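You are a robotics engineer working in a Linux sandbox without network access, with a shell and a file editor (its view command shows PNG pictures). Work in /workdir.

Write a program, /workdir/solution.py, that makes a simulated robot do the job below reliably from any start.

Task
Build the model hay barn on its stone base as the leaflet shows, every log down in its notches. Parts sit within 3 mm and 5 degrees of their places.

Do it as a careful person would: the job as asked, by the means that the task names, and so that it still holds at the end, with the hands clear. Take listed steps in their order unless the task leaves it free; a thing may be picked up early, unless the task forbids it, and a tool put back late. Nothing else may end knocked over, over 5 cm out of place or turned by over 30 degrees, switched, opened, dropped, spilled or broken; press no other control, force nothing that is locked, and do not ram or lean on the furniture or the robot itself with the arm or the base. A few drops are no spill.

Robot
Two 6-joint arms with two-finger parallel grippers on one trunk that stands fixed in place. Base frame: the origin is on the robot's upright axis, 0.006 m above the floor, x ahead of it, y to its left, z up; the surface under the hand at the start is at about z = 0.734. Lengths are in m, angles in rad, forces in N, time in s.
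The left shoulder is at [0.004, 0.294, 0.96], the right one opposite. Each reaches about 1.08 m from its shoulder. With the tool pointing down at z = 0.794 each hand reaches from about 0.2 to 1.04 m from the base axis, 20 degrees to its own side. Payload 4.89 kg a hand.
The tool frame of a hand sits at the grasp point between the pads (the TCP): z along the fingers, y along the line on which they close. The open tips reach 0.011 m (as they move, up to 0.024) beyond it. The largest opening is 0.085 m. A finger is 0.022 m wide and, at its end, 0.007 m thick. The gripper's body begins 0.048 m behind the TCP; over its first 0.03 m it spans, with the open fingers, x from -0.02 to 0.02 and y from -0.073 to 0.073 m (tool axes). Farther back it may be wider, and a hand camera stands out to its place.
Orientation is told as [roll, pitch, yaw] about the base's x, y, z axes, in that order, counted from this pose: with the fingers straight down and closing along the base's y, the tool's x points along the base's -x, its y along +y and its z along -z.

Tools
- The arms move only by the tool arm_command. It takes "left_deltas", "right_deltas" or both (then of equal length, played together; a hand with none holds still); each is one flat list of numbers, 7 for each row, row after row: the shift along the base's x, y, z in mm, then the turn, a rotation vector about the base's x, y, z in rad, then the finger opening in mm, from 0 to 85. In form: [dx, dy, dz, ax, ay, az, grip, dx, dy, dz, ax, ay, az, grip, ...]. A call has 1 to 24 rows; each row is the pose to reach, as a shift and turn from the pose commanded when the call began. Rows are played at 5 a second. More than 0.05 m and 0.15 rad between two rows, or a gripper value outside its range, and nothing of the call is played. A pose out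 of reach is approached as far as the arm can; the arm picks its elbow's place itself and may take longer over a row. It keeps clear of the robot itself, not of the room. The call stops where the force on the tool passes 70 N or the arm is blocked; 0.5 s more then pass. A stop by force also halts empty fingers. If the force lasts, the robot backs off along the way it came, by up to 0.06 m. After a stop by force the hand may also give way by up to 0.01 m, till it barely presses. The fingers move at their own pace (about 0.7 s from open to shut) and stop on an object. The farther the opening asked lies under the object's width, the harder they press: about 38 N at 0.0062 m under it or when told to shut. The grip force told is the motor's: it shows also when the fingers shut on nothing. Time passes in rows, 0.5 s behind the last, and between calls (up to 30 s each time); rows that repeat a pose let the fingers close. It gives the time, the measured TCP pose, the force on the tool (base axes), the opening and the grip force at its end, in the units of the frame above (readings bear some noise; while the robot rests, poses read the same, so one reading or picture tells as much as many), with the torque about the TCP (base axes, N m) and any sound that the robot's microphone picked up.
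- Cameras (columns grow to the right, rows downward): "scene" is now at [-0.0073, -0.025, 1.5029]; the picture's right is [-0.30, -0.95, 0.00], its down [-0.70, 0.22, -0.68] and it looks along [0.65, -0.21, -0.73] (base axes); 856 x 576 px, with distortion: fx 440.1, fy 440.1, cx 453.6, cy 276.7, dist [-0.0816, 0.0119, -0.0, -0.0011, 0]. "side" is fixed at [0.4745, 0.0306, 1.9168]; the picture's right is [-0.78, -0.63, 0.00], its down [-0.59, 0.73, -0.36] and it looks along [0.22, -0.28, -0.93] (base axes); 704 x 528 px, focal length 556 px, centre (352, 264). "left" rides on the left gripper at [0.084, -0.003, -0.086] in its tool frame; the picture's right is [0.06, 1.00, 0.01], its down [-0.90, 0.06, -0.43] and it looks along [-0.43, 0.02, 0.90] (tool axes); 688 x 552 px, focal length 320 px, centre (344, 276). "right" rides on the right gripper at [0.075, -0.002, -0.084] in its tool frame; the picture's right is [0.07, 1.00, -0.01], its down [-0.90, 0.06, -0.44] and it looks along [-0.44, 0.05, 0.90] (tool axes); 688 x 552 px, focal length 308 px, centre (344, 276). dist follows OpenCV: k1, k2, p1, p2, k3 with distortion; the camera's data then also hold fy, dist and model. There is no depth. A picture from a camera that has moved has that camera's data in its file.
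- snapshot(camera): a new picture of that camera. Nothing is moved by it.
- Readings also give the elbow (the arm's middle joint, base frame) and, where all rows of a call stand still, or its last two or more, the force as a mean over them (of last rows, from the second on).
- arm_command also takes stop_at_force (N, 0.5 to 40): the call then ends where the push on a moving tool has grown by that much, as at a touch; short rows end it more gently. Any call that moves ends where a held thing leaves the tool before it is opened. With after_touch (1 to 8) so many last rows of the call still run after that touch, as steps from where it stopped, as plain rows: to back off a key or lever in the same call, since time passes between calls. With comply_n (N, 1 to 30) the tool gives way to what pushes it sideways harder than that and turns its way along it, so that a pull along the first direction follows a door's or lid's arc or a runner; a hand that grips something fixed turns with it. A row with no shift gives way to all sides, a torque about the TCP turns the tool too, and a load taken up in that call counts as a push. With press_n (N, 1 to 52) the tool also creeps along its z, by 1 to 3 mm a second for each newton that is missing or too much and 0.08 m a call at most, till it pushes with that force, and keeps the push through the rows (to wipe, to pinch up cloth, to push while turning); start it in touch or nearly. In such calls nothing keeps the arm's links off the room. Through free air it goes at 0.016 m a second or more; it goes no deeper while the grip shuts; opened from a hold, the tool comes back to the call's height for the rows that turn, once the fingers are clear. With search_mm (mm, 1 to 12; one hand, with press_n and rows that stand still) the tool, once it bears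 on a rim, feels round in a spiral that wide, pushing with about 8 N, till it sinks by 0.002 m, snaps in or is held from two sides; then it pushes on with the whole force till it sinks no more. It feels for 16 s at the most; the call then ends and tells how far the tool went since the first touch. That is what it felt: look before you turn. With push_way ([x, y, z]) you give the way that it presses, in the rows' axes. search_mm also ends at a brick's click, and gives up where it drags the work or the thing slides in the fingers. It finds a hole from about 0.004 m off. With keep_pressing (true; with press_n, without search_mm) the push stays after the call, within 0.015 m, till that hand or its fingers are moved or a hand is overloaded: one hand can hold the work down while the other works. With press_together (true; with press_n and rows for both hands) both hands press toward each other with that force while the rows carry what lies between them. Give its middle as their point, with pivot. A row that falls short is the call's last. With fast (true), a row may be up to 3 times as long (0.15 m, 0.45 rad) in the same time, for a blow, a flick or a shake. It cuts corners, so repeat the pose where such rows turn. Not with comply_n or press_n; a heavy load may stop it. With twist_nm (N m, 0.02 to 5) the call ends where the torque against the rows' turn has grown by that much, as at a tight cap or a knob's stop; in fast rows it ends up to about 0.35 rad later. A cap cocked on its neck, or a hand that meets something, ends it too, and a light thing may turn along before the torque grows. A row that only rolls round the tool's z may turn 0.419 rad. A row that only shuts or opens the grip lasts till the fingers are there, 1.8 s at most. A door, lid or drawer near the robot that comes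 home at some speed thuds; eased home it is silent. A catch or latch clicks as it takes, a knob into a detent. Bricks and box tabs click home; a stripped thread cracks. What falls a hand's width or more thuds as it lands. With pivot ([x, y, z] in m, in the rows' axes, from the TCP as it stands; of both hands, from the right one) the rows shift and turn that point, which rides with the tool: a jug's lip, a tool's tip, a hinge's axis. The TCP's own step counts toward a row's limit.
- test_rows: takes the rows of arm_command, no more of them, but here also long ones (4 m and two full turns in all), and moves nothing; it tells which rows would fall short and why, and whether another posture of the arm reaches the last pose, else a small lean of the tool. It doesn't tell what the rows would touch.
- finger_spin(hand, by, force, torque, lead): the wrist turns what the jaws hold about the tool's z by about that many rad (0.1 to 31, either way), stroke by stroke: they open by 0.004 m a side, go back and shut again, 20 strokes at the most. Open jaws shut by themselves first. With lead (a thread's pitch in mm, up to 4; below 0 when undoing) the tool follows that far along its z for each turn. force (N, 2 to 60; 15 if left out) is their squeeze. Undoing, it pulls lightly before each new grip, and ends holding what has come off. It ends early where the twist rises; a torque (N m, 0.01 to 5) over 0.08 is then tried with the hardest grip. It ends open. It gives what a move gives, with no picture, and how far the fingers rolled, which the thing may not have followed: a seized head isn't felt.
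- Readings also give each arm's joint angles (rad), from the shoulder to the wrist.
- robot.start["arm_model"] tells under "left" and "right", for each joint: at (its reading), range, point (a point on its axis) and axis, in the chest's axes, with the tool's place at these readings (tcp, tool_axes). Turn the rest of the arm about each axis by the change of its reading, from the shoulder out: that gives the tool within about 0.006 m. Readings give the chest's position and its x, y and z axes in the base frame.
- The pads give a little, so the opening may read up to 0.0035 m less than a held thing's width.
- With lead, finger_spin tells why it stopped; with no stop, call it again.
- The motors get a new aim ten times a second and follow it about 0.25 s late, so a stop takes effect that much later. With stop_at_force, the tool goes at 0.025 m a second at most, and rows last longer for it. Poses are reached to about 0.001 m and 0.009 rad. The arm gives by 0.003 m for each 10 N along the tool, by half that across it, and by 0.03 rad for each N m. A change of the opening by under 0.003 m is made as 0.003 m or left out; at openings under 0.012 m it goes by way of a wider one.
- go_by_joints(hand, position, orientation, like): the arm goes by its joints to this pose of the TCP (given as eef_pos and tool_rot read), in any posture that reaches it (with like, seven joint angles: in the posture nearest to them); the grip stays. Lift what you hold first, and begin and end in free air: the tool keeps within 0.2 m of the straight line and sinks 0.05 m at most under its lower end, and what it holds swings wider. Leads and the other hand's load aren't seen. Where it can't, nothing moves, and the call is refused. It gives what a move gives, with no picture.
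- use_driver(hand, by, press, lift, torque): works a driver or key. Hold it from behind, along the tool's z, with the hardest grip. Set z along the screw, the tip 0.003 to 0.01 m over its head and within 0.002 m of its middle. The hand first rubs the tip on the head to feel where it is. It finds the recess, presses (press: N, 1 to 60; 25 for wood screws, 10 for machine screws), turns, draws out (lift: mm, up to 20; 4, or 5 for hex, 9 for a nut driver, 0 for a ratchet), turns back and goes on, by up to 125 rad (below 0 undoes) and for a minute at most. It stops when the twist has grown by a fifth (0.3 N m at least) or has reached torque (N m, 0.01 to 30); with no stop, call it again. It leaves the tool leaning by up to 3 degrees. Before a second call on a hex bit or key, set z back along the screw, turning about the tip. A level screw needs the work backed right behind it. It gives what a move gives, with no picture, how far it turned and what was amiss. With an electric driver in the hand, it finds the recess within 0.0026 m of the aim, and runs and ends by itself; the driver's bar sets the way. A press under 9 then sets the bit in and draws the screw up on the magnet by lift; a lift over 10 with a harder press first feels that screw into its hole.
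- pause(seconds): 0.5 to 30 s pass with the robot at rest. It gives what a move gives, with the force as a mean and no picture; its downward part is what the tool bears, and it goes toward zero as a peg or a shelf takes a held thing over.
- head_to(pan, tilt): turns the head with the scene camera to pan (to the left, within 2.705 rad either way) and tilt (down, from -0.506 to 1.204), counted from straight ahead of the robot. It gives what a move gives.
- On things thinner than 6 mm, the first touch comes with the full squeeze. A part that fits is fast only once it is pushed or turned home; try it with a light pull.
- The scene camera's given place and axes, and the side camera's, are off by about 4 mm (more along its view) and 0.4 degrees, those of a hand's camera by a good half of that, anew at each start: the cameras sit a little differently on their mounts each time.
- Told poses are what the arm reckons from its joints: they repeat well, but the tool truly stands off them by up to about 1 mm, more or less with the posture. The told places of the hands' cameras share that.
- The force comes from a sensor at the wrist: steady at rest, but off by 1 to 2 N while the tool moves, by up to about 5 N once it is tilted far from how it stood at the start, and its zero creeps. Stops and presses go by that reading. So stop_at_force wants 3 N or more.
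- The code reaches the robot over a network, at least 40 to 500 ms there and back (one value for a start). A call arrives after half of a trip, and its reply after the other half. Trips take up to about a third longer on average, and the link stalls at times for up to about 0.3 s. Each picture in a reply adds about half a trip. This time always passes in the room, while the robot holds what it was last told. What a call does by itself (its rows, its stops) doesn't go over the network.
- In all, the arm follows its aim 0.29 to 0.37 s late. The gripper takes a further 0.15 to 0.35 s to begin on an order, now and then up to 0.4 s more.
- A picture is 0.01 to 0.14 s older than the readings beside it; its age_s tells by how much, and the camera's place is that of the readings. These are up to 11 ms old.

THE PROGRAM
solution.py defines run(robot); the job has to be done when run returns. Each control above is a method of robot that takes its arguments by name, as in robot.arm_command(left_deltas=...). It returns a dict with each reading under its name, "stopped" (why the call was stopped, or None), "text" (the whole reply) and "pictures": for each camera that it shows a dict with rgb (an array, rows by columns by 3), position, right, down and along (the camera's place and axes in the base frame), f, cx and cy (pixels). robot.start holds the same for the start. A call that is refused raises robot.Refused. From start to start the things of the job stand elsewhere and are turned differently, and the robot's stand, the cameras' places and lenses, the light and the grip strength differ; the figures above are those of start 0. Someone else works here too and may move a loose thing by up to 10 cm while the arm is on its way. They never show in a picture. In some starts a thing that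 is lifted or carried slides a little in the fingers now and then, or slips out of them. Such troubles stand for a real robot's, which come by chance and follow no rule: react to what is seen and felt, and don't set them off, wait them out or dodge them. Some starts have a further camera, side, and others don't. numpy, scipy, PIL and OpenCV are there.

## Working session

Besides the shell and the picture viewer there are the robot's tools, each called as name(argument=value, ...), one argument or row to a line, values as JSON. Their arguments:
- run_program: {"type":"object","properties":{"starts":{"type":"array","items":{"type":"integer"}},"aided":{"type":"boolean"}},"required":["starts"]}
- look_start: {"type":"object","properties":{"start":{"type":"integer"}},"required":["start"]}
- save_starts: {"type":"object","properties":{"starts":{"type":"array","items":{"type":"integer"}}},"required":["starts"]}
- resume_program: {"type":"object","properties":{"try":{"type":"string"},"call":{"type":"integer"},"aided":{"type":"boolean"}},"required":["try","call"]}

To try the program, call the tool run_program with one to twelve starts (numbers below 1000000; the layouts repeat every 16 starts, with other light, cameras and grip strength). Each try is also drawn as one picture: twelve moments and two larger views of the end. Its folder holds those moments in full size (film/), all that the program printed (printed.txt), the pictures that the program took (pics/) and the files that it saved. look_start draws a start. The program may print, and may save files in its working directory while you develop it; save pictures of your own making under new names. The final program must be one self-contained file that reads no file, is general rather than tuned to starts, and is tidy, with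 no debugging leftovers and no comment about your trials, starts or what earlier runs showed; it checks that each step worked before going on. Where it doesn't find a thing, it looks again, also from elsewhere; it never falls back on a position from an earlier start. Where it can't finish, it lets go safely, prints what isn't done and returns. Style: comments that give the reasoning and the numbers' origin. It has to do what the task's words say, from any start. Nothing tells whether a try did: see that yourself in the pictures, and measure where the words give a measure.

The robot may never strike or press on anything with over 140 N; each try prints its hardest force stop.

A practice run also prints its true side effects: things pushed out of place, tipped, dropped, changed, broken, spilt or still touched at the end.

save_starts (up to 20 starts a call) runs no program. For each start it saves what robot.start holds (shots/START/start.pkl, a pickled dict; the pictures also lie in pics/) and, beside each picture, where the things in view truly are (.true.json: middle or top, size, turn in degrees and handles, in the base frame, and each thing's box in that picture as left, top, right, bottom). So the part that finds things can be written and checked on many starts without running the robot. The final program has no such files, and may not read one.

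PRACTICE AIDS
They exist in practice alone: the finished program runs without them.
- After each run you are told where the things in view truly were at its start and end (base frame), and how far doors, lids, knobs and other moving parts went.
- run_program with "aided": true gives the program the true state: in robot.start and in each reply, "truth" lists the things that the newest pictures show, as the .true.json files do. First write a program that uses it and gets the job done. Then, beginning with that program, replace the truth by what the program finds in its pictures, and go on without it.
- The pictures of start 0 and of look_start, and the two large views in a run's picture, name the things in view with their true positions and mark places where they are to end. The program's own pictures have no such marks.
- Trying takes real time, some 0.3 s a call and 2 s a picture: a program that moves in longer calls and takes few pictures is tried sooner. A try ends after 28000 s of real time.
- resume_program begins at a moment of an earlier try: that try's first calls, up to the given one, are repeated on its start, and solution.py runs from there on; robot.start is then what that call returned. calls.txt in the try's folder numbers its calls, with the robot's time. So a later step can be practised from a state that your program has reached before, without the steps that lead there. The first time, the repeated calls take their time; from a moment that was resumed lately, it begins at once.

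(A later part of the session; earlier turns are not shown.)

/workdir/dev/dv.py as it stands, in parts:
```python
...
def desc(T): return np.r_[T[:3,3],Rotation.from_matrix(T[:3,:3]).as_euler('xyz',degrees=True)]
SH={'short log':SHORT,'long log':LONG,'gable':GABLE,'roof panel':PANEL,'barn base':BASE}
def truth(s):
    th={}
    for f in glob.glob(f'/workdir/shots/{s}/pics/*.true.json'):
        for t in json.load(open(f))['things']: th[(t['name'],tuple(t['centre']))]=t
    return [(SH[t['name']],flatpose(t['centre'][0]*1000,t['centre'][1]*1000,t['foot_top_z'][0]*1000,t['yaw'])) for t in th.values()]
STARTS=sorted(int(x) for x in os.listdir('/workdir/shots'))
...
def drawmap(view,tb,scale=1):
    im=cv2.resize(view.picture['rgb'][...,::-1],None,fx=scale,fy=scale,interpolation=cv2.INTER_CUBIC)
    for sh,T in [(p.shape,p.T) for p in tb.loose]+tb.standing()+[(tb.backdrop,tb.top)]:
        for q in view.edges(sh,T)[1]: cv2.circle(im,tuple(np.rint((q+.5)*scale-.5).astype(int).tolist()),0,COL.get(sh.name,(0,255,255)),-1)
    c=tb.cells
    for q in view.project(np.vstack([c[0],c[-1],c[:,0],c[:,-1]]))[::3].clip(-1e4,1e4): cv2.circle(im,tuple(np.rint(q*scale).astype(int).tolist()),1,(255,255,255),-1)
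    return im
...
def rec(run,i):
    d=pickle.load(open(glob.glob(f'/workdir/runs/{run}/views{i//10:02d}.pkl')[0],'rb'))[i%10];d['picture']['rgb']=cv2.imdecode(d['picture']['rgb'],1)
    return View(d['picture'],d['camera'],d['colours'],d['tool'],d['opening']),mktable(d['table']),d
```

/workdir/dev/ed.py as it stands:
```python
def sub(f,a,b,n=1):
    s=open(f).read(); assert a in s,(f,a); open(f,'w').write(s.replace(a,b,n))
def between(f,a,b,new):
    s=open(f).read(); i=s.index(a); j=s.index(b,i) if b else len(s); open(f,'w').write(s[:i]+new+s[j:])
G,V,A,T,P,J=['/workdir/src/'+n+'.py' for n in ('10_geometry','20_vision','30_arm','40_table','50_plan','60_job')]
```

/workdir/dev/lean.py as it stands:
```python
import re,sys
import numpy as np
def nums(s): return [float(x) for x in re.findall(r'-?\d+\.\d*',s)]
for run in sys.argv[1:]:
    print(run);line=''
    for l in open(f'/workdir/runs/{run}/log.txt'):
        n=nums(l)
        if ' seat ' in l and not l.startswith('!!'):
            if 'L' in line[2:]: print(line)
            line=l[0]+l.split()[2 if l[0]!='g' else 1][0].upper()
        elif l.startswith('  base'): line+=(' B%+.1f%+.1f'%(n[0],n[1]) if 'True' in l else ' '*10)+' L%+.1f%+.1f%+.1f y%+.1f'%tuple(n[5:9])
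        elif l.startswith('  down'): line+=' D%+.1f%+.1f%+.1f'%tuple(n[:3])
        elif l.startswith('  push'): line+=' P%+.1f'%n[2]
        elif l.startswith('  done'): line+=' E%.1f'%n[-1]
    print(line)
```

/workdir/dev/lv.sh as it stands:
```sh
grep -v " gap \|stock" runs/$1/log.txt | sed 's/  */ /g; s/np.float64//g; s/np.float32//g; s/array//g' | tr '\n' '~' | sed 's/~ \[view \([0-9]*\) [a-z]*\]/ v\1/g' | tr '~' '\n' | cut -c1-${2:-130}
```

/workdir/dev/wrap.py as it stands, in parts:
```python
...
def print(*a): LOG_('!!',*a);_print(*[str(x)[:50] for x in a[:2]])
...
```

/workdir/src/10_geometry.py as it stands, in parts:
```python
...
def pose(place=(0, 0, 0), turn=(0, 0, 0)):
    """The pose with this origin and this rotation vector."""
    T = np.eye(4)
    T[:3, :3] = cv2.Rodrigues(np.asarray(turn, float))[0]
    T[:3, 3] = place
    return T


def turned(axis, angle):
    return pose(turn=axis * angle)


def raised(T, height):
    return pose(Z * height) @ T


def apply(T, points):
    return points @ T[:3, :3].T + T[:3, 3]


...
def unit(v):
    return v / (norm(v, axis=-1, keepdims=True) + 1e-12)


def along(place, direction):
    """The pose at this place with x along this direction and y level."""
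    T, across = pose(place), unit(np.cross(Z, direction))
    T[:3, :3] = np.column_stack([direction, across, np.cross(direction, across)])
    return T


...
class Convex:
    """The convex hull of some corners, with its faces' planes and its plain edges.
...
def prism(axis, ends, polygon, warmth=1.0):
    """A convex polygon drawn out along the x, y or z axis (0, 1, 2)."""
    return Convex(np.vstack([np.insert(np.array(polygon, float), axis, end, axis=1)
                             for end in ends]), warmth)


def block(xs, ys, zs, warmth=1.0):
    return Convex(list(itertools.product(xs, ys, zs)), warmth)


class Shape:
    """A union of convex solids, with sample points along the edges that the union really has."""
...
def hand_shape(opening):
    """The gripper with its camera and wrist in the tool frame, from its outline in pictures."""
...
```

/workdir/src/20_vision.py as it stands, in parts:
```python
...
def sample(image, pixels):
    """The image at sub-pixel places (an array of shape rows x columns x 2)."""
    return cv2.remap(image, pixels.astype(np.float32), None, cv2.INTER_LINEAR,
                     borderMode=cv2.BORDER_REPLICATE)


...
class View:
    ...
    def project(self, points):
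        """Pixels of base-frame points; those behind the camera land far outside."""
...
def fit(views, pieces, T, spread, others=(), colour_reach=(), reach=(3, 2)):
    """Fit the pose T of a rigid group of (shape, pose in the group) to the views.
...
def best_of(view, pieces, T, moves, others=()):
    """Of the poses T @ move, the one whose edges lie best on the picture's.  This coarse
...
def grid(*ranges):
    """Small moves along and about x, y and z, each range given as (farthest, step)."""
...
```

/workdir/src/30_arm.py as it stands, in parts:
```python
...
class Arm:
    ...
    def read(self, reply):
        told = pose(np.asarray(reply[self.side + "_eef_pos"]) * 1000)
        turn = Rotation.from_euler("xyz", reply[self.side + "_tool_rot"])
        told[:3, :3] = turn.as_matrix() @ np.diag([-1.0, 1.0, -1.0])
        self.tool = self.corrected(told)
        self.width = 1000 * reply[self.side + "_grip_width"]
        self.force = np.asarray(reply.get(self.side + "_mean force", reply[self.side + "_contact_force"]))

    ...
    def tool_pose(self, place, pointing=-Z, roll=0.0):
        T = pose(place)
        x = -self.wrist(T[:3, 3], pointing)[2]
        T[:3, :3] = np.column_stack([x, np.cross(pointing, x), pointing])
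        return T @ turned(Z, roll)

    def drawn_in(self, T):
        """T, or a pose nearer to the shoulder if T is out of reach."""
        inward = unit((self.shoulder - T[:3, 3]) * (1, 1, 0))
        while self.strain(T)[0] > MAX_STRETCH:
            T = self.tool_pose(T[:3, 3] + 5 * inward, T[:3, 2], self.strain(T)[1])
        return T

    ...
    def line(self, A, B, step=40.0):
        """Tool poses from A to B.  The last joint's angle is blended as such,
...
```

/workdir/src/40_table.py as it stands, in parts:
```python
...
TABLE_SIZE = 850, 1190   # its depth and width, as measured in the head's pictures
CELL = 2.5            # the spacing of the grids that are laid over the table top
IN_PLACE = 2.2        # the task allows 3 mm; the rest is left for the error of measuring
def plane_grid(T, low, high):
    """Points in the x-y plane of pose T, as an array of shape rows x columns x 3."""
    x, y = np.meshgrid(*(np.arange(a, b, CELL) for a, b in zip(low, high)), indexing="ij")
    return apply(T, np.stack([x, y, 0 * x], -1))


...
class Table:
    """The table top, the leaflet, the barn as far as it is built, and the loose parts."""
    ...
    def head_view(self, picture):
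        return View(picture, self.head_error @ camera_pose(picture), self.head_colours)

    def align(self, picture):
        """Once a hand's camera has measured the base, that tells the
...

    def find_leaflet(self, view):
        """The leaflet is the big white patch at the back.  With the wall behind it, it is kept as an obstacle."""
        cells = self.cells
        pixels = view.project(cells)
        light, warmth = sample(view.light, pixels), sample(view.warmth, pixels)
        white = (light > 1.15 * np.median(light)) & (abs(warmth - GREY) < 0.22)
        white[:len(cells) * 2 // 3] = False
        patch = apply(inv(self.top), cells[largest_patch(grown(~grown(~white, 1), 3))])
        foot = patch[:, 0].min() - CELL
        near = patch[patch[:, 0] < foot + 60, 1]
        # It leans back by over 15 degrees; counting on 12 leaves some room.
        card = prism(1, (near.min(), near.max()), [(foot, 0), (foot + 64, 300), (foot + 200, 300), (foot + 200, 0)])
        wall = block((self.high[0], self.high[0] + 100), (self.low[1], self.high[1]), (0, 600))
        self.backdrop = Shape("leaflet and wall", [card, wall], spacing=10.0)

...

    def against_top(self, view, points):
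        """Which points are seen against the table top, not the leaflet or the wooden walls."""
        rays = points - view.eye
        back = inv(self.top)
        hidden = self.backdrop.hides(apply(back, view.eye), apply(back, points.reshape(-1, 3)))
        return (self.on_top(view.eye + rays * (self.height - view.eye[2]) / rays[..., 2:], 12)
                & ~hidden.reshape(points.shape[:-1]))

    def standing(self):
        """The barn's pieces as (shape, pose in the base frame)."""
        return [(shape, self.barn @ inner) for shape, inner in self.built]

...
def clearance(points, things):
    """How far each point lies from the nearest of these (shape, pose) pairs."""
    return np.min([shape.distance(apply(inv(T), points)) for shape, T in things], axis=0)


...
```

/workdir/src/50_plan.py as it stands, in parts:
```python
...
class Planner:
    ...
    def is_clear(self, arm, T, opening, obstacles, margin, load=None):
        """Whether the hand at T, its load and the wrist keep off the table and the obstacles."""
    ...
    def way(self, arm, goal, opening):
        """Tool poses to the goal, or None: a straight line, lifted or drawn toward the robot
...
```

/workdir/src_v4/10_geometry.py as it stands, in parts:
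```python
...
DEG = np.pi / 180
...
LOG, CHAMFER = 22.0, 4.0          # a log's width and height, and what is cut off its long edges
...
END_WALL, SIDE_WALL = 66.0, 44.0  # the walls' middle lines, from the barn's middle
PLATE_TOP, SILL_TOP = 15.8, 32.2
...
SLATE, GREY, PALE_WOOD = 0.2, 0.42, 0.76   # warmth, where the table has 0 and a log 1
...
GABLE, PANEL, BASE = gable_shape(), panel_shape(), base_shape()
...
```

```bash
cd /workdir && sh dev/lv.sh 018_start217 160 | tail -50; python dev/lean.py 018_start217
```

```text
 pick False True [ 1.2 1.8 1.6 -0. 0.2 -0.1] [0.93]
 gripped 747.4 12.0 [-0.2 -0.1 0.5] v109
 held [-0.6 0. 0.2 0.3 0.1 0. ] 0.95 12.0 v110
 held [-0. 0. -0.6 -0.1 0.5 -0.1] 0.93 12.0
 base [ 0.3 -0.3 -0. 0. ] 0.85 False lean [-0.2 -3.3 0.4 -0. ] 0.89
 down [-0.1 -0.2 -1.3 -0.1 0.4 -0.2] [-0.3 2.4 -1. ]
 shift [-0.4 -1.9 -0. ] [-0.5 -0.2 0.2] [-0.3 2.1 -1.6] v111
 base [-0.2 -0.3 0. -0. ] 0.72 False lean [-0.2 -2.9 0.2 -0. ] 0.85
 done [-1. 2.7 0.8 -0.4 0. -0.3] 0.97 3.3
!! the roof panel is 3.3 mm off its place
roof panel right (0, -14, 0, 0) [ 691. -225.] seat 764.1 v112
 pick True True [-0.1 0.1 0.2 0.2 -0. -0. ] [0.97]
 gripped 774.0 12.0 [-0.9 2.1 -0.9] v113
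 held [-0.6 -0.2 -0.3 -0.5 -0. -0.1] 0.96 12.0 v114
 held [-0. 0.1 -0.4 0.1 0.4 0. ] 0.94 12.0
 base [ 0.7 -0.3 -0. 0. ] 0.74 False lean [-0.3 -2.9 0.2 -0.1] 0.9
 down [ 0.2 0.5 -1.1 0. 0.2 -0. ] [-0.6 2.1 0. ]
 shift [-0.1 -0.9 -0. ] [0.1 0.9 0.4] [-1. 2.3 -0.2] v115
 base [-0. -0.3 0. -0.1] 0.77 False lean [ 0.1 -2.1 0.2 -0.3] 0.85
 done [-0.3 -0.2 0.7 -0.2 0.1 -0.1] 0.93 0.9
slide roof panel left [ 994.5 115.3 783.8 -177.1 19.8 170.6] [-77.5 63.2 0. ] v116
 pick False True [-1.7 -1.2 0.3 -0.2 -0.1 -0.2] [0.82]
 touch [ 0.1 -0.1 -0.4 -0.2 0.2 -0.2] [-0.3 -0.1 0.3] [ 0.1 -1. -0.8]
 slid [-77.6 62.7 1.2] [ 1.1 -2.3 2.1] v117 v118 v119 v120 v121
 stray 10664 0.46 [('roof panel', ([917.3, 179. , 737.1, 0.3, 0. , 36.4]), 0.88)]
studied [913. 179.5 747.2] 1 17 []
roof panel left (0, -14, 0, 0) [917. 179.] seat 820.1 v122
 pick False True [ 0.1 0. 0.2 -0. -0.1 0. ] [0.99]
 gripped 832.8 12.0 [-0.7 0.3 0.1] v123
 held [ 0.5 -0.1 -0.4 -0.2 0.5 0. ] 0.95 12.0 v124
 held [-0. 0. 0.4 0. -0.4 0. ] 0.93 12.0
 base [-0. 0.4 -0. -0. ] 0.84 False lean [ 0.1 -3. 0.1 -0.2] 0.91
 down [-0.1 0.8 -0.8 0.2 -0.1 0.4] [-0.8 -1.2 -0.6]
 shift [-0.4 4.9 0. ] [ 0.5 -2.5 -1.7] [ 0.3 -0.5 -1.1] v125
 base [ 0.2 0.1 0. -0.1] 0.83 True lean [ 0.2 -2.8 0.4 -0.2] 0.84
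 done [ 0.2 -2.9 -1.4 -0.1 0.3 -0.1] 0.88 3.0
!! the roof panel is 3.0 mm off its place
roof panel right (0, -14, 0, 0) [ 595. -200.] seat 792.6 v126
 pick True True [-0. 0.3 -0.3 0.3 -0. -0. ] [0.88]
 gripped 868.3 12.0 [ 1.4 -1.7 2.6] v127
 held [-0.2 -0. -0.4 -0. 0.2 0. ] 0.97 12.0 v128
 held [-0. -0. 0. -0. 0. -0.] 0.95 12.0
 base [-0.2 0.1 0. 0. ] 0.69 False lean [-0.4 -2.4 0.2 -0.3] 0.96
 down [ 0.6 0.3 -0.7 0.1 0.3 -0.1] [ 1.1 -2.1 2.6]
 shift [-0.4 3.3 0. ] [-0.4 -1.7 -1.4] [ 3.4 -2.3 3.5] v129
 base [-0.6 0.5 0. 0.1] 0.75 True lean [-0.7 -1.3 0.5 -0.3] 0.88
 done [ 0.2 -1.5 -1.2 -0.1 0.1 -0.3] 0.89 2.0 v130
base [ 641.3 -213.1 738.3 0.1 0.1 74.5] 0.82
!! The barn is built.
cpu 88.30246638599999
018_start217
sR B-0.2+0.1 L-0.0+0.0-0.3 y-0.0 D+0.2+0.0+0.3 B-0.0-0.0 L+0.2-0.1-0.4 y-0.0 E0.7
sL B+0.3-0.3 L+0.3-0.3-0.1 y+0.0 D+0.3-0.7+0.1 B-0.1+0.0 L-0.1+0.0-0.2 y+0.0 E0.4
lR B+0.0+0.2 L+0.2-0.1+0.2 y-0.0 D-0.1-0.0-0.0 B+0.0+0.0 L+0.3-0.1+0.2 y+0.1 E0.9
lL B+0.0-0.2 L+0.5-0.1+0.1 y+0.1 D-0.3+0.2-0.1 B+0.1+0.1 L+0.4-0.3-0.1 y+0.2 E0.7
sR B+0.2-0.0 L+0.4-0.3-0.2 y+0.5 D-0.1-0.3+2.9 P+0.5 B+0.0+0.0 L+0.8-0.7-0.4 y+0.2 E1.7
sL B-0.3-0.0 L-0.0-0.7-0.4 y+0.0 D-0.1-0.4+3.4 P+0.1 B+0.0-0.0 L+0.5-0.5-0.3 y+0.2 E0.7
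lR B+0.4+0.2 L+0.3-0.1+0.4 y+0.4 D+0.1-0.2+0.1 B+0.2-0.1 L-0.1+0.4+0.5 y+0.1 E1.0
lR B-0.6+0.0 L-0.4+0.6+0.3 y+0.2 D+0.0+0.3+0.1 B-0.2-0.1 L+0.0+0.6+0.5 y-0.1 E1.2
sR B-0.0+0.1 L+0.9+0.1-0.7 y-0.0 D+0.1-0.2+4.2 P+1.0 B+0.1+0.2 L+1.0-0.3-0.6 y+0.3 E0.9
sR B-0.1+0.0 L+0.3-0.5-0.2 y+0.2 D+0.4-0.1+3.2 P+0.3 B+0.1-0.1 L+0.1-0.8-0.2 y+0.1 E1.1
lR B-0.4-0.3 L+0.2+0.3-0.1 y+0.3 D-0.1-0.4+3.9 P+0.1 B+0.3+0.1 L+0.9+0.4+0.1 y+0.0 E1.3
lR B-0.1+0.2 L+0.6+0.5+0.1 y+0.1 D+0.1+0.3+0.4 B-0.1+0.0 L+0.6+0.8+0.0 y-0.1 E0.9
gL B+0.3+0.1 L-0.3+0.1-0.7 y-0.2 D+0.1-0.1+1.3 B-0.0+0.0 L-0.1+0.6-0.6 y-0.0 E1.6
gL           L+0.6+0.6-0.3 y+0.2 D-0.0-0.4+0.6 B-0.0+0.0 L+0.4+0.6-0.2 y+0.1 E1.0
lL B+0.2-0.3 L+0.7+0.5+0.2 y-0.1 D-0.4+0.1+3.6 P-0.4 B-0.0-0.2 L+0.6+0.5+0.6 y-0.1 E1.2
rR           L-0.2-3.3+0.4 y-0.0 D-0.1-0.2-1.3           L-0.2-2.9+0.2 y-0.0 E3.3
rR           L-0.3-2.9+0.2 y-0.1 D+0.2+0.5-1.1           L+0.1-2.1+0.2 y-0.3 E0.9
rL           L+0.1-3.0+0.1 y-0.2 D-0.1+0.8-0.8 B+0.2+0.1 L+0.2-2.8+0.4 y-0.2 E3.0
rR           L-0.4-2.4+0.2 y-0.3 D+0.6+0.3-0.7 B-0.6+0.5 L-0.7-1.3+0.5 y-0.3 E2.0
```

```bash
cd /workdir && cat > dev/t36.py <<'E'
exec(open('/workdir/dev/dv.py').read())
run='018_start217'
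for i in range(105,112):
    v,tb,d=rec(run,i)
    st=tb.standing()
    load=[(SH[d['load'][0]],v.tool@d['load'][1])] if d['load'] else []
    out=[]
    for sl in (slice(0,1),slice(1,5),slice(5,9),slice(9,13),slice(13,15),slice(15,16)):
        if not tb.built[sl]: continue
        oth=st[:sl.start]+st[sl.stop:]+load
        T=best_of(v,tb.built[sl],tb.barn,grid((4,1),(5,1)),oth)
        T,s=fit([v],tb.built[sl],T,(2,2,.25,.001,.001,.01),oth)
        out.append(f"{desc(inv(tb.barn)@T)[[0,1]].round(1)} {s:.2f}")
    print(i,d['side'],desc(inv(tb.barn)@v.tool).round(0),round(d['opening']),*out)
    H=hand_shape(round(d['opening']))
    print('    hand clearance',clearance(apply(v.tool,H.points),st).min(), 'load',[clearance(apply(T,s.points),st).min() for s,T in load],[ (p.shape.name,desc(inv(tb.barn)@p.T).round(0),clearance(apply(p.T,p.shape.points),st).min().round(1),min(clearance(apply(raised(p.T,h),p.shape.points),st).min() for h in range(0,200,5)).round(1)) for p in tb.loose])
E
OMP_NUM_THREADS=1 python dev/t36.py; grep -n "" runs/018_start217/calls.txt | awk -F: '{print}' | grep -n " 7[3-5][0-9]\." | cut -c1-200 | head -30
```

```text
105 left [   1.   -0.  176. -180.   -0.   -0.] 22 [ 0.2 -0.3] 0.88 [ 1.2 -3.2] 0.65 [0.5 4.9] 0.75 [0.5 0.6] 0.84 [0.8 0.7] 0.84
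    hand clearance 40.05393027754671 load [np.float64(9.62821085712924)] [('roof panel', array([ 411., -252.,   -2.,    0.,   -0.,  -24.]), np.float64(173.1), np.float64(170.8)), ('roof panel', array([   4., -202.,   -3.,    0.,   -0.,   20.]), np.float64(40.2), np.float64(34.7))]
106 left [   2.    0.  158. -180.   -1.   -0.] 22 [ 0.2 -0.3] 0.78 [-0.8 -0.1] 0.90 [ 0.3 -2.6] 0.70 [0.6 0.8] 0.87 [1.1 0.7] 0.89
    hand clearance 36.64823562835234 load [np.float64(-0.3438379248471861)] [('roof panel', array([ 411., -252.,   -2.,    0.,   -0.,  -24.]), np.float64(172.9), np.float64(170.6)), ('roof panel', array([   4., -202.,   -3.,    0.,   -0.,   20.]), np.float64(40.1), np.float64(34.6))]
107 left [   1.    0.  175. -180.   -1.   -0.] 32 [-0.  -0.3] 0.83 [ 0.1 -3.2] 0.73 [0.3 2.5] 0.70 [0.3 0.6] 0.86 [0.6 0.5] 0.83
    hand clearance 40.12840486375663 load [] [('roof panel', array([ 411., -252.,   -2.,    0.,   -0.,  -24.]), np.float64(172.9), np.float64(170.6)), ('roof panel', array([   4., -202.,   -3.,    0.,   -0.,   20.]), np.float64(40.1), np.float64(34.6))]
108 right [  17. -198.   90. -180.   -0.   20.] 70 [-0.2 -0.5] 0.83 [ 0.1 -0.5] 0.75 [ 0.7 -0.5] 0.85 [0.4 0.1] 0.62 [0.1 0.2] 0.80 [-4. -5.] 0.00
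    hand clearance 43.08499356777156 load [] [('roof panel', array([ 411., -252.,   -2.,    0.,   -0.,  -24.]), np.float64(172.8), np.float64(170.5)), ('roof panel', array([   4., -202.,   -3.,    0.,   -0.,   20.]), np.float64(40.0), np.float64(34.5))]
109 right [  17. -196.   93. -180.    0.   20.] 12 [-0.1 -0.2] 0.80 [ 0.2 -0.2] 0.76 [ 0.7 -0.2] 0.87 [-1.5  0.9] 0.73 [0.  0.5] 0.89 [-4. -5.] 0.00
    hand clearance 50.006243104729606 load [np.float64(33.13465008924857)] [('roof panel', array([ 411., -252.,   -2.,    0.,   -0.,  -24.]), np.float64(172.8), np.float64(170.5))]
110 right [-13. -70. 173. 158.  -0. 180.] 12 [ 0.2 -0.4] 0.85 [-4. -5.] 0.00 [-4. -5.] 0.00 [ 0. -3.] 0.00 [-0.3 -3.3] 0.86 [-0.3 -3.5] 0.95
    hand clearance 30.970033173153546 load [np.float64(16.092151640979296)] [('roof panel', array([ 411., -252.,   -2.,    0.,   -0.,  -24.]), np.float64(172.8), np.float64(170.5))]
111 right [-13. -71. 172. 158.   1. 180.] 22 [-0.3 -0.5] 0.48 [-3.4  3.4] 0.24 [-4.2  5.3] 0.31 [-4.  -1.3] 0.44 [-0.4 -2.9] 0.64 [-0.3 -3.1] 0.86
    hand clearance 31.270650532300365 load [] [('roof panel', array([ 411., -252.,   -2.,    0.,   -0.,  -24.]), np.float64(172.8), np.float64(170.5))]
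354:354:354 735.0 s arm_command
355:355:355 736.0 s arm_command
356:356:356 740.2 s arm_command
357:357:357 740.3 s snapshot
358:358:358 742.5 s arm_command
359:359:359 745.6 s arm_command
360:360:360 747.4 s arm_command
361:361:361 749.2 s arm_command
362:362:362 749.3 s snapshot
363:363:363 755.2 s arm_command
364:364:364 755.3 s snapshot
365:365:365 759.6 s arm_command
```

```bash
cd /workdir && cat > dev/t37.py <<'E'
exec(open('/workdir/dev/dv.py').read())
def fakearm(side,tool,width,load):
    a=Arm.__new__(Arm);a.side=side;a.sign=1 if side=='left' else -1
    a.shoulder=np.array([4,294*a.sign,960.]);a.tool=a.aim=tool;a.width=a.opening=width;a.load=load
    a.rest=a.tool_pose((400,380 if side=='left' else -560,1080))
    if tool is None: a.tool=a.aim=a.rest
    return a
if __name__=='__main__':
    run='018_start217'
    v,tb,d=rec(run,109);v2,_,_=rec(run,110)
    a=fakearm('right',v.tool,12,(SH[d['load'][0]],d['load'][1]));o=fakearm('left',None,85,None)
    pl=Planner(tb,[o,a]);w=pl.way(a,v2.tool,0)
    st=tb.standing()
    for T in w:
        print(desc(inv(tb.barn)@T).round(0),clearance(apply(T@a.load[1],a.load[0].points),st).min().round(1),clearance(apply(T,hand_shape(12).points),st).min().round(1))
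E
OMP_NUM_THREADS=1 python dev/t37.py
```

```text
[  16. -190.   93. -179.   -0.   27.] 22.3 49.9
[  14. -184.  123. -178.   -1.   35.] 2.7 53.6
[  13. -178.  153. -177.   -2.   43.] 11.0 60.1
[  11. -172.  168. -177.   -3.   50.] 22.9 58.1
[  10. -166.  168. -177.   -4.   58.] 23.8 53.9
[   9. -160.  168. -177.   -6.   65.] 24.6 51.0
[   7. -154.  168. -178.   -7.   73.] 25.1 50.4
[   6. -148.  168. -178.   -8.   81.] 25.6 47.8
[   4. -142.  168. -180.  -10.   88.] 26.1 45.3
[   3. -136.  168.  179.  -11.   96.] 25.4 43.3
[   1. -130.  168.  177.  -11.  104.] 20.9 41.6
[  -0. -124.  168.  175.  -12.  112.] 17.5 40.2
[  -1. -118.  168.  173.  -12.  120.] 15.1 38.3
[  -3. -112.  168.  171.  -12.  127.] 15.0 36.2
[  -4. -106.  168.  169.  -11.  135.] 15.4 34.8
[  -6. -100.  168.  167.  -10.  143.] 15.0 33.9
[ -7. -94. 168. 165.  -9. 150.] 14.7 33.2
[ -9. -88. 168. 163.  -7. 158.] 14.4 30.9
[-10. -82. 168. 161.  -5. 165.] 13.7 30.7
[-11. -76. 173. 159.  -3. 173.] 18.2 30.9
[-13. -70. 173. 158.  -0. 180.] 16.3 31.0
[-13. -70. 173. 158.  -0. 180.] 16.3 31.0
```

```bash
cd /workdir && cat > /tmp/e1.py <<'E'
exec(open('/workdir/dev/ed.py').read())
between(P,"        line = arm.line(*ends, step)[:-1]\n",None,'''        line = [ends[0], *arm.line(*ends, step)[:-1], ends[1]]
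        detours = sorted(itertools.product((0, 30, 60, 110), range(0, 330, 15)), key=lambda d: 3 * d[0] + d[1])

        def aside(i, back, up):
            return arm.drawn_in(pose(Z * up - back * self.table.top[:3, 0]) @ line[i])

        @lru_cache(maxsize=None)
        def passes(i, back, up):
            # Near its two ends a way can't keep farther off than they are.
            margin = min(14, *(0.4 * norm((line[i] - end)[:2] * (70, 70, 70, 1)) for end in ends))
            return self.is_clear(arm, aside(i, back, up), max(opening, arm.width), obstacles, margin, arm.load)

        index, needed = np.arange(len(line)), np.zeros((len(line), 2))
        needed[[0, -1], 1] = (arm.aim - ends[0])[2, 3], (goal - ends[1])[2, 3]
        # The arm cuts corners, so a detour begins a step early and is ramped.
        # The ramp is checked in its turn, since it may lead up into the eaves.
        ramp = step * np.maximum(abs(index[:, None] - index) - 1, 0)[..., None]
        while blocked := [(i, least) for i, least in enumerate((needed - ramp).max(1)[1:-1], 1)
                          if not passes(i, *least)]:
            for i, least in blocked:
                detour = next((d for d in detours if (d >= least).all() and passes(i, *d)), None)
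                if detour is None:
                    return None
                needed[i] = detour
        corners = [arm.aim, *(aside(i, *d) for i, d in enumerate((needed - ramp).max(1))), goal]
        return [T for A, B in zip(corners, corners[1:]) if norm(A - B) > 0.01
                for T in arm.line(A, B, 1.2 * step)] + [goal]
''')
E
cp src/50_plan.py /tmp/50_old.py; python /tmp/e1.py; OMP_NUM_THREADS=1 python dev/t37.py; for r in runs/01[4-8]*; do echo -n "$(basename $r) "; python dev/lean.py $(basename $r) | tail -1 | sed 's/.* L/L/'; done
```

```text
[  17. -196.  108. -180.    0.   20.] 33.1 55.7
[  16. -190.  138. -179.   -0.   27.] 17.2 67.3
[  14. -184.  168. -178.   -1.   35.] 28.1 65.8
[  13. -178.  168. -177.   -2.   43.] 24.9 62.0
[  11. -172.  168. -177.   -3.   50.] 22.9 58.1
[  10. -166.  168. -177.   -4.   58.] 23.8 53.9
[   9. -160.  168. -177.   -6.   65.] 24.6 51.0
[   7. -154.  168. -178.   -7.   73.] 25.1 50.4
[   6. -148.  168. -178.   -8.   81.] 25.6 47.8
[   4. -142.  168. -180.  -10.   88.] 26.1 45.3
[   3. -136.  168.  179.  -11.   96.] 25.4 43.3
[   1. -130.  168.  177.  -11.  104.] 20.9 41.6
[  -0. -124.  168.  175.  -12.  112.] 17.5 40.2
[  -1. -118.  168.  173.  -12.  120.] 15.1 38.3
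[  -3. -112.  168.  171.  -12.  127.] 15.0 36.2
[  -4. -106.  168.  169.  -11.  135.] 15.4 34.8
[  -6. -100.  168.  167.  -10.  143.] 15.0 33.9
[ -7. -94. 168. 165.  -9. 150.] 14.7 33.2
[ -9. -88. 168. 163.  -7. 158.] 14.4 30.9
[-10. -82. 168. 161.  -5. 165.] 13.7 30.7
[-11. -76. 173. 159.  -3. 173.] 18.2 30.9
[-13. -70. 173. 158.  -0. 180.] 16.3 31.0
[-13. -70. 173. 158.  -0. 180.] 16.3 31.0
014_start13 
014_start5 
014_start6 
014_start8 
014_start9 
015_start10 L-0.2+0.6+1.3 y+0.4 E1.5
015_start5 L-0.5+0.8+0.7 y-0.5 E3.3
015_start6 L-0.1-0.6+0.5 y+0.2 E1.4
015_start7 L+0.8+1.5+1.0 y-0.2 E1.5
016_start1 L-1.5-0.6+0.3 y+0.2 E0.5
016_start2 L+0.3+0.9+0.3 y-0.2 E1.5
016_start4 L+0.6-0.4+0.7 y-1.0 E1.9
016_start8 L+0.3-0.4+0.3 y+0.1 E1.2
017_start208 L-0.1+0.8+0.3 y+0.4 E0.7
017_start209 L+0.1-0.0+0.6 y-0.4 E1.4
017_start210 L+0.3-0.4+0.5 y-0.5 E0.8
017_start211 L-0.1+0.1+0.3 y-0.2 E0.8
017_start212 L+0.9+0.3+0.7 y+0.4 E0.6
017_start213 L-0.5+0.5+0.1 y+0.2 E2.9
017_start214 L-1.4-1.4+0.6 y+0.8 E1.9
017_start215 L+0.6+0.4+0.7 y-0.0 E0.4
018_start215 L+0.1-0.8+0.5 y+0.1 E1.1
018_start216 L-0.3-0.5+0.5 y-0.2 E1.0
018_start217 L-0.7-1.3+0.5 y-0.3 E2.0
018_start218 L-0.0-0.5+0.5 y+0.6 E1.6
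018_start219 L+0.9+0.2+0.4 y+0.4 E1.1
018_start220 L+0.5-0.7-0.2 y-0.1 E0.9
018_start221 L-0.1+1.0+0.0 y-0.1 E1.1
018_start222 L+1.3-0.5+0.6 y+0.1 E0.8
018_start223 L+0.2+0.4+0.7 y-0.4 E1.6
```

```bash
cd /workdir && ls runs/018_start217 | head -40; python dev/lean.py 017_start213 017_start214 | grep -v "^[sl]"; sh dev/lv.sh 017_start213 | tail -22
```

```text
calls.txt
film
film.png
log.txt
pics
printed.txt
solution.py
views00.pkl
views01.pkl
views02.pkl
views03.pkl
views04.pkl
views05.pkl
views06.pkl
views07.pkl
views08.pkl
views09.pkl
views10.pkl
views11.pkl
views12.pkl
views13.pkl
017_start213
gL B-0.0-0.0 L+0.5-0.2+0.7 y+0.7 D+0.1-0.8+0.2 B-0.0+0.0 L+0.5-0.2+0.8 y+0.6 E1.0
gL B-0.2-0.1 L+0.2+0.0+0.3 y+0.5 D+0.3-0.3+0.2 B+0.1+0.0 L+0.3+0.3+0.2 y+0.5 E0.5
rL           L+0.6-0.5+0.2 y+0.2 D-0.1+0.7-0.4 B+0.0-0.3 L+0.1-0.4+0.5 y+0.3 E0.8
rL           L+0.2+0.7+0.4 y+0.6 D+0.0+0.6-1.0           L-0.5+0.5+0.1 y+0.2 E2.9
017_start214
gL B+0.3+0.4 L-0.3-1.1-0.2 y+0.1 D-0.1-0.6+6.3 P+5.7 B-0.0+0.3 L-1.3-1.7-0.2 y+0.0 D+0.1+0.7+0.9 B+0.0-0.1 L-0.3-0.6+0.2 y+0.5 E1.0
gL B-0.0-0.2 L+0.0-0.5-0.0 y+0.5 D+0.4-0.1+0.7 B+0.4+0.2 L+0.3+0.3-0.1 y+0.1 E1.2
rR           L+0.5+0.0+0.3 y+0.5 D+0.2+1.0+0.2           L+0.1-1.1+0.2 y+0.6 E1.9
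rL           L-0.0-2.4+0.0 y+0.6 D-0.4+0.3+0.3           L-1.4-1.4+0.6 y+0.8 E1.9
 done [ 0.1 -0.3 -0.3 0. -0.1 0.3] 0.98 0.8
slide roof panel left [985.1 70.6 780. 160.9 6. 86.5] [-69.1 302.2 0. ] v106
 pick False True [ 1.6 0.8 0.9 -0.1 0.1 -0. ] [0.85]
 touch [-0.1 0. -1.2 -0. 0.1 0.1] [-0.3 0.1 1.1] [1.2 0.4 1.5]
 slid [-68.7 300.8 1.2] [ 2.4 -1. 4.5] v107 v108 v109 v110 v111
 stray 10676 0.47 [('roof panel', ([936. , 305.8, 734.6, -0. , -0.4, -76. ]), 0.89)]
studied [934.5 303.9 744.7] 1 17 []
roof panel left (0, -14, 48, 0) [936. 306.] seat 851.4 v112
 pick False True [ 1. -0.9 0.4 -0. -0. 0.1] [0.91]
 gripped 868.5 11.9 [ 2. -0.3 0.9] v113
 held [0.1 0.1 1.2 0. 0. 0. ] 0.93 11.9 v114
 held [ 0.3 0.1 -0.1 0.1 0.2 -0. ] 0.97 11.9
 base [-0. 0. 0. 0.] 0.0 False lean [0.2 0.7 0.4 0.6] 0.81
 down [ 0. 0.6 -1. 0. 0.3 0.2] [ 3. -0.9 2.1] v115
 base [-0. 0. 0. 0.] 0.0 False lean [-0.5 0.5 0.1 0.2] 0.82
 done [ 0.3 -0.2 -2.1 0.1 -0.5 -0.2] 0.87 2.9
!! the roof panel is 2.9 mm off its place v116 v117 v118 v119 v120
 stray 16087 0.57 [('roof panel', ([896.9, -55.8, 854.4, -21.7, -0.1, -86.4]), 0.72)]
studied [900. -56.5 862. ] 0 18 [] v121
base [847.5 -59.3 736.7 -0.1 0. 93.8] 0.77
!! The barn is built.
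cpu 95.09994668899999
```

```bash
cd /workdir && cat dev/t35.py
```

```text
exec(open('/workdir/dev/dv.py').read())
W=[]
for run in sorted(glob.glob('runs/01[3-9]_*')):
    v,tb,d=rec(run[5:],1);t2=Table(d['picture']);e=norm((t2.barn-tb.barn)[:2,3]);t2.barn=tb.barn;t2.align(d['picture']);c=t2.backdrop.solids[0].corners
    W.append([e,*(t2.high-t2.low),t2.high[0]-c[:,0].min(),np.ptp(c[:,1])])
print(np.min(W,0),np.max(W,0))
```

```bash
cd /workdir && cat > dev/t35.py <<'E'
exec(open('/workdir/dev/dv.py').read())
W=[]
for run in sorted(glob.glob('runs/01[3-9]_*')+glob.glob('runs/02*')):
    v,tb,d=rec(run[5:],1)
    if d['side']!='head': print(run,'not head');continue
    t2=Table(d['picture']);e=norm((t2.barn-tb.barn)[:2,3]);t2.barn=tb.barn;t2.align(d['picture']);c=t2.backdrop.solids[0].corners
    W.append([e,*(t2.high-t2.low),t2.high[0]-c[:,0].min(),np.ptp(c[:,1])])
    if W[-1][-1]<400: print(run,W[-1]);cv2.imwrite('v/leaf.png',drawmap(t2.head_view(d['picture']),t2))
print(np.min(W,0),np.max(W,0))
E
OMP_NUM_THREADS=1 python dev/t35.py
```

```text
runs/017_start214 [np.float64(5.967872165896416), np.float64(845.0), np.float64(1187.5), np.float64(197.5), np.float64(272.5)]
runs/018_start219 [np.float64(9.010011257427404), np.float64(855.0), np.float64(1195.0), np.float64(210.0000000000001), np.float64(275.0)]
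[   3.24  837.5  1177.5   197.5   272.5 ] [  22.46  867.5  1200.    235.    452.5 ]
```

View /workdir/v/leaf.png

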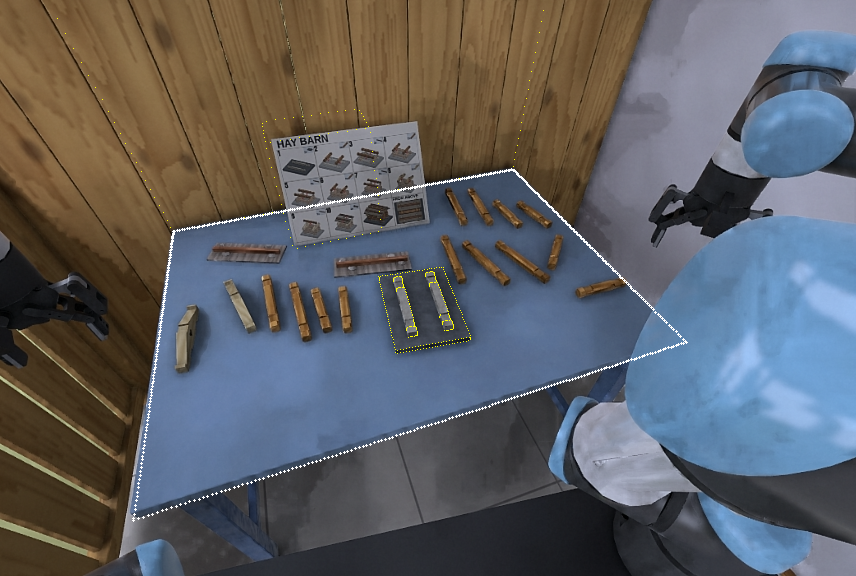

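```bash
cd /workdir && cat > dev/t38.py <<'E'
exec(open('/workdir/dev/dv.py').read())
ims=[]
for run in ('017_start214','018_start219','018_start221','018_start216'):
    v,tb,d=rec(run,1);t2=Table(d['picture']);t2.barn=tb.barn;t2.align(d['picture']);view=t2.head_view(d['picture'])
    cells=t2.cells;pixels=view.project(cells);light,warmth=sample(view.light,pixels),sample(view.warmth,pixels)
    n=len(cells)*2//3
    a=(light>1.15*np.median(light));b=abs(warmth-GREY)<.22
    rgb=sample(d['picture']['rgb'],pixels)[...,::-1]
    ims.append(np.hstack([x[n:][::-1,::-1] for x in (rgb,np.dstack([a,a&b,b]).astype(np.uint8)*255)]))
cv2.imwrite('v/leaf2.png',cv2.resize(np.vstack([im[:,:940] for im in ims]),None,fx=1.5,fy=1.5))
E
OMP_NUM_THREADS=1 python dev/t38.py
```

```text
(no output)
```

View /workdir/v/leaf2.png

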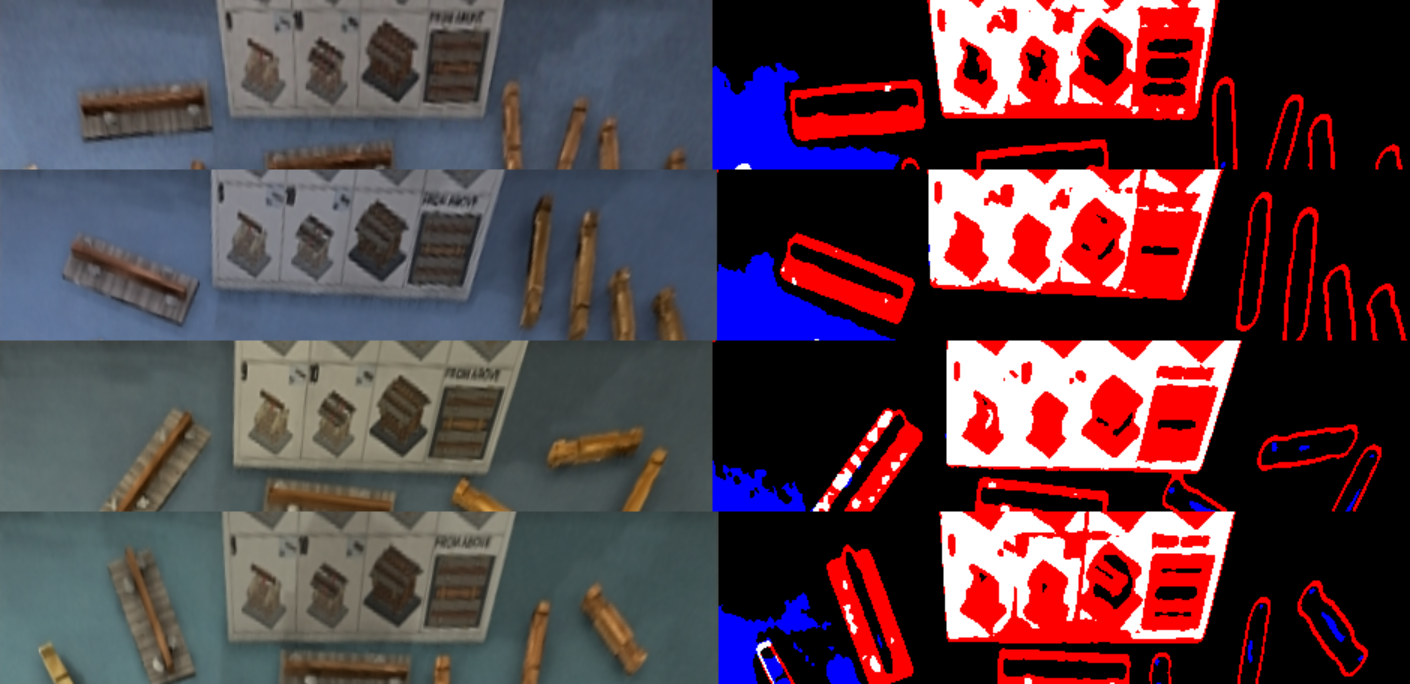

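```bash
cd /workdir && python - <<'E'
import json,glob
for s in (0,1,2,3,300,301):
    for t in json.load(open(f'shots/{s}/pics/000_scene.true.json'))['things'] if glob.glob(f'shots/{s}/pics/000_scene.true.json') else json.load(open(glob.glob(f'shots/{s}/pics/*scene*.true.json')[0]))['things']:
        if t['name'] not in ('short log','long log','gable','roof panel','barn base'): print(s,t)
E
cat dev/t33.py; cat dev/t34.py
```

```text
import pickle,numpy as np
np.set_printoptions(precision=2,suppress=True,linewidth=170)
R=sum((pickle.load(open(f'/tmp/first{k}.pkl','rb')) for k in (0,1)),[]);print(len(R),[(r['s'],r['err']) for r in R if 'err' in r]);R=[r for r in R if 'err' not in r]
def ext(name,f):
    x=sorted((round(float(f(r)),2),r['s']) for r in R if f(r)==f(r));print(name,x[:4],x[len(x)//2][0],x[-4:])
for k in('base','yaw','k'): ext(k,lambda r:r[k])
for k,n in(('size',2),('card',2),('n',4)):
    for i in range(n): ext(k+str(i),lambda r:r[k][i])
for i,n in enumerate(('slate','sill','board','pole','gable')): ext(n,lambda r:r['w'][i])
ext('cal',lambda r:min(r['cal']))
bad=[r['s'] for r in R if r['base']>32 or not(825<r['size'][0]<880 and 1165<r['size'][1]<1220 and 190<r['card'][0]<255 and 330<r['card'][1]<470)]
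print('BAD',sorted(bad))
exec(open('/workdir/dev/dv.py').read())
ims=[]
for s in sys.argv[1:]:
    p=pickle.load(open(f'shots/{s}/start.pkl','rb'))['pictures']['scene'];tb=Table(p);b=tb.barn;tb.barn=[T for sh,T in truth(s) if sh is BASE][0];tb.align(p);tb.barn=b
    im=cv2.resize(drawmap(tb.head_view(p),tb),(500,336),interpolation=cv2.INTER_AREA);cv2.putText(im,s,(5,20),0,.6,(0,255,255),2);ims.append(im)
ims+=[0*ims[0]]*(-len(ims)%4)
cv2.imwrite('v/a.png',np.vstack([np.hstack(ims[i:i+4]) for i in range(0,len(ims),4)]))
```

```bash
cd /workdir && cat > /tmp/e2.py <<'E'
exec(open('/workdir/dev/ed.py').read())
between(T,"    def find_leaflet(self, view):","    def against_top(",'''    def best_match(self, image, pattern, reach, angles):
        """Where on the top, and at which of these angles to it, a pattern fits an image
        of the cells best.  The pattern is a function of x and y, out to `reach`."""
        found = []
        for angle in angles:
            x, y, _ = plane_grid(turned(Z, -angle), (-reach, -reach), (reach + 1, reach + 1)).transpose(2, 0, 1)
            score = cv2.filter2D(image, -1, pattern(x, y), borderType=cv2.BORDER_CONSTANT)
            found.append((score.max(), angle, score.argmax()))
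        _, angle, cell = max(found)
        T = self.top @ turned(Z, angle)
        T[:3, 3] = self.cells.reshape(-1, 3)[cell]
        return T

    def find_leaflet(self, view):
        """The leaflet is the wide grey patch at the back, with blue before and beside
        its foot.  With the wall behind it, it is kept as an obstacle."""
        def framed(x, y):
            inside = (x > 0) & (abs(y) < LEAFLET_WIDTH / 2)
            return (x < 100) * (2.5 * inside - 1.5 * ((x > -10) & (abs(y) < LEAFLET_WIDTH / 2 + 15)))

        grey = abs(sample(view.warmth, view.project(self.cells)) - GREY) < 0.22
        grey[:len(grey) * 2 // 3] = False
        foot = self.best_match(1.0 * grey, framed, LEAFLET_WIDTH / 2 + 30, np.arange(-12, 13) * DEG)
        # It leans back by over 15 degrees; counting on 12 leaves some room.
        card = prism(1, np.array([-0.51, 0.51]) * LEAFLET_WIDTH, [(0, 0), (64, 300), (200, 300), (200, 0)])
        wall = block((self.high[0], self.high[0] + 100), (self.low[1], self.high[1]), (0, 600))
        self.backdrop = Shape("leaflet and wall", [Convex(apply(inv(self.top) @ foot, card.corners)), wall], 10.0)

    def find_base(self, view):
        """Roughly where the base lies: its two sills are light grey bars on a dark plate."""
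        def sills(x, y):
            return ((abs(x) < 95) & (abs(abs(y) - SIDE_WALL) < LOG / 2)) - 0.3 * ((abs(x) < 120) & (abs(y) < 85))

        cells = self.cells + Z * (SILL_TOP - 3)
        pixels = view.project(cells)
        light = np.log(sample(view.light, pixels) + 10)
        bars = cv2.morphologyEx(light, cv2.MORPH_TOPHAT, np.ones((17, 17), np.uint8)).clip(0, 0.5)
        bars *= (abs(sample(view.warmth, pixels) - 0.38) < 0.18) & self.against_top(view, cells)
        return self.best_match(bars, sills, 150, np.arange(0, 180, 3) * DEG)

''')
sub(T,"CELL = 2.5  ","LEAFLET_WIDTH = 430.0\nCELL = 2.5  ")
E
cp src/40_table.py /tmp/40_old.py; python /tmp/e2.py
cat > dev/t39.py <<'E'
exec(open('/workdir/dev/dv.py').read())
ims=[];W=[]
def one(name,p,barn):
    t2=Table(p);e=norm((t2.barn-barn)[:2,3]);t2.barn=barn;t2.align(p);view=t2.head_view(p)
    c=t2.backdrop.solids[0].corners;a,b=c[0],c[4];mid=(a+b)/2
    W.append((name,e,t2.high[0]-mid[0],mid[1]-(t2.low[1]+t2.high[1])/2,np.degrees(np.arctan2(*(b-a)[:2]))))
    F=t2.top@along(mid,unit(np.cross(b-a,Z)))
    im=sample(p['rgb'],view.project(plane_grid(F,(-50,-280),(90,280))))[...,::-1].copy()
    im[20,24:201:4]=(0,255,255);im[20::3,[24,200]]=(0,255,255);ims.append(im[::-1,::-1])
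for run in sorted(glob.glob('runs/01[3-9]_*')+glob.glob('runs/02*')):
    v,tb,d=rec(run[5:],1);one(run,d['picture'],tb.barn)
for s in STARTS:
    one(s,pickle.load(open(f'shots/{s}/start.pkl','rb'))['pictures']['scene'],[T for sh,T in truth(s) if sh is BASE][0])
for k in range(1,5):
    x=sorted((round(w[k],1),str(w[0])) for w in W);print([(float(a),b) for a,b in x[:3]],x[len(x)//2][0],[(float(a),b) for a,b in x[-3:]])
ims+=[0*ims[0]]*(-len(ims)%8)
cv2.imwrite('v/leaf2.png',np.vstack([np.hstack(ims[i:i+8]) for i in range(0,len(ims),8)]))
E
OMP_NUM_THREADS=1 python dev/t39.py
```

```text
[(0.7, '393'), (1.9, '0'), (1.9, '352')] 9.7 [(27.2, '53'), (29.2, '319'), (34.8, '349')]
[(100.0, '341'), (102.5, '109'), (102.5, '318')] 215.0 [(227.5, '359'), (227.5, 'runs/017_start215'), (227.5, 'runs/018_start215')]
[(-27.5, '306'), (-27.5, '4'), (-26.3, 'runs/016_start4')] -1.2 [(35.0, '347'), (35.0, '7'), (197.5, '311')]
[(-7.0, 'runs/017_start211'), (-3.0, '115'), (-3.0, '3')] 1.0 [(4.0, '388'), (4.0, '4'), (4.0, 'runs/016_start4')]
```

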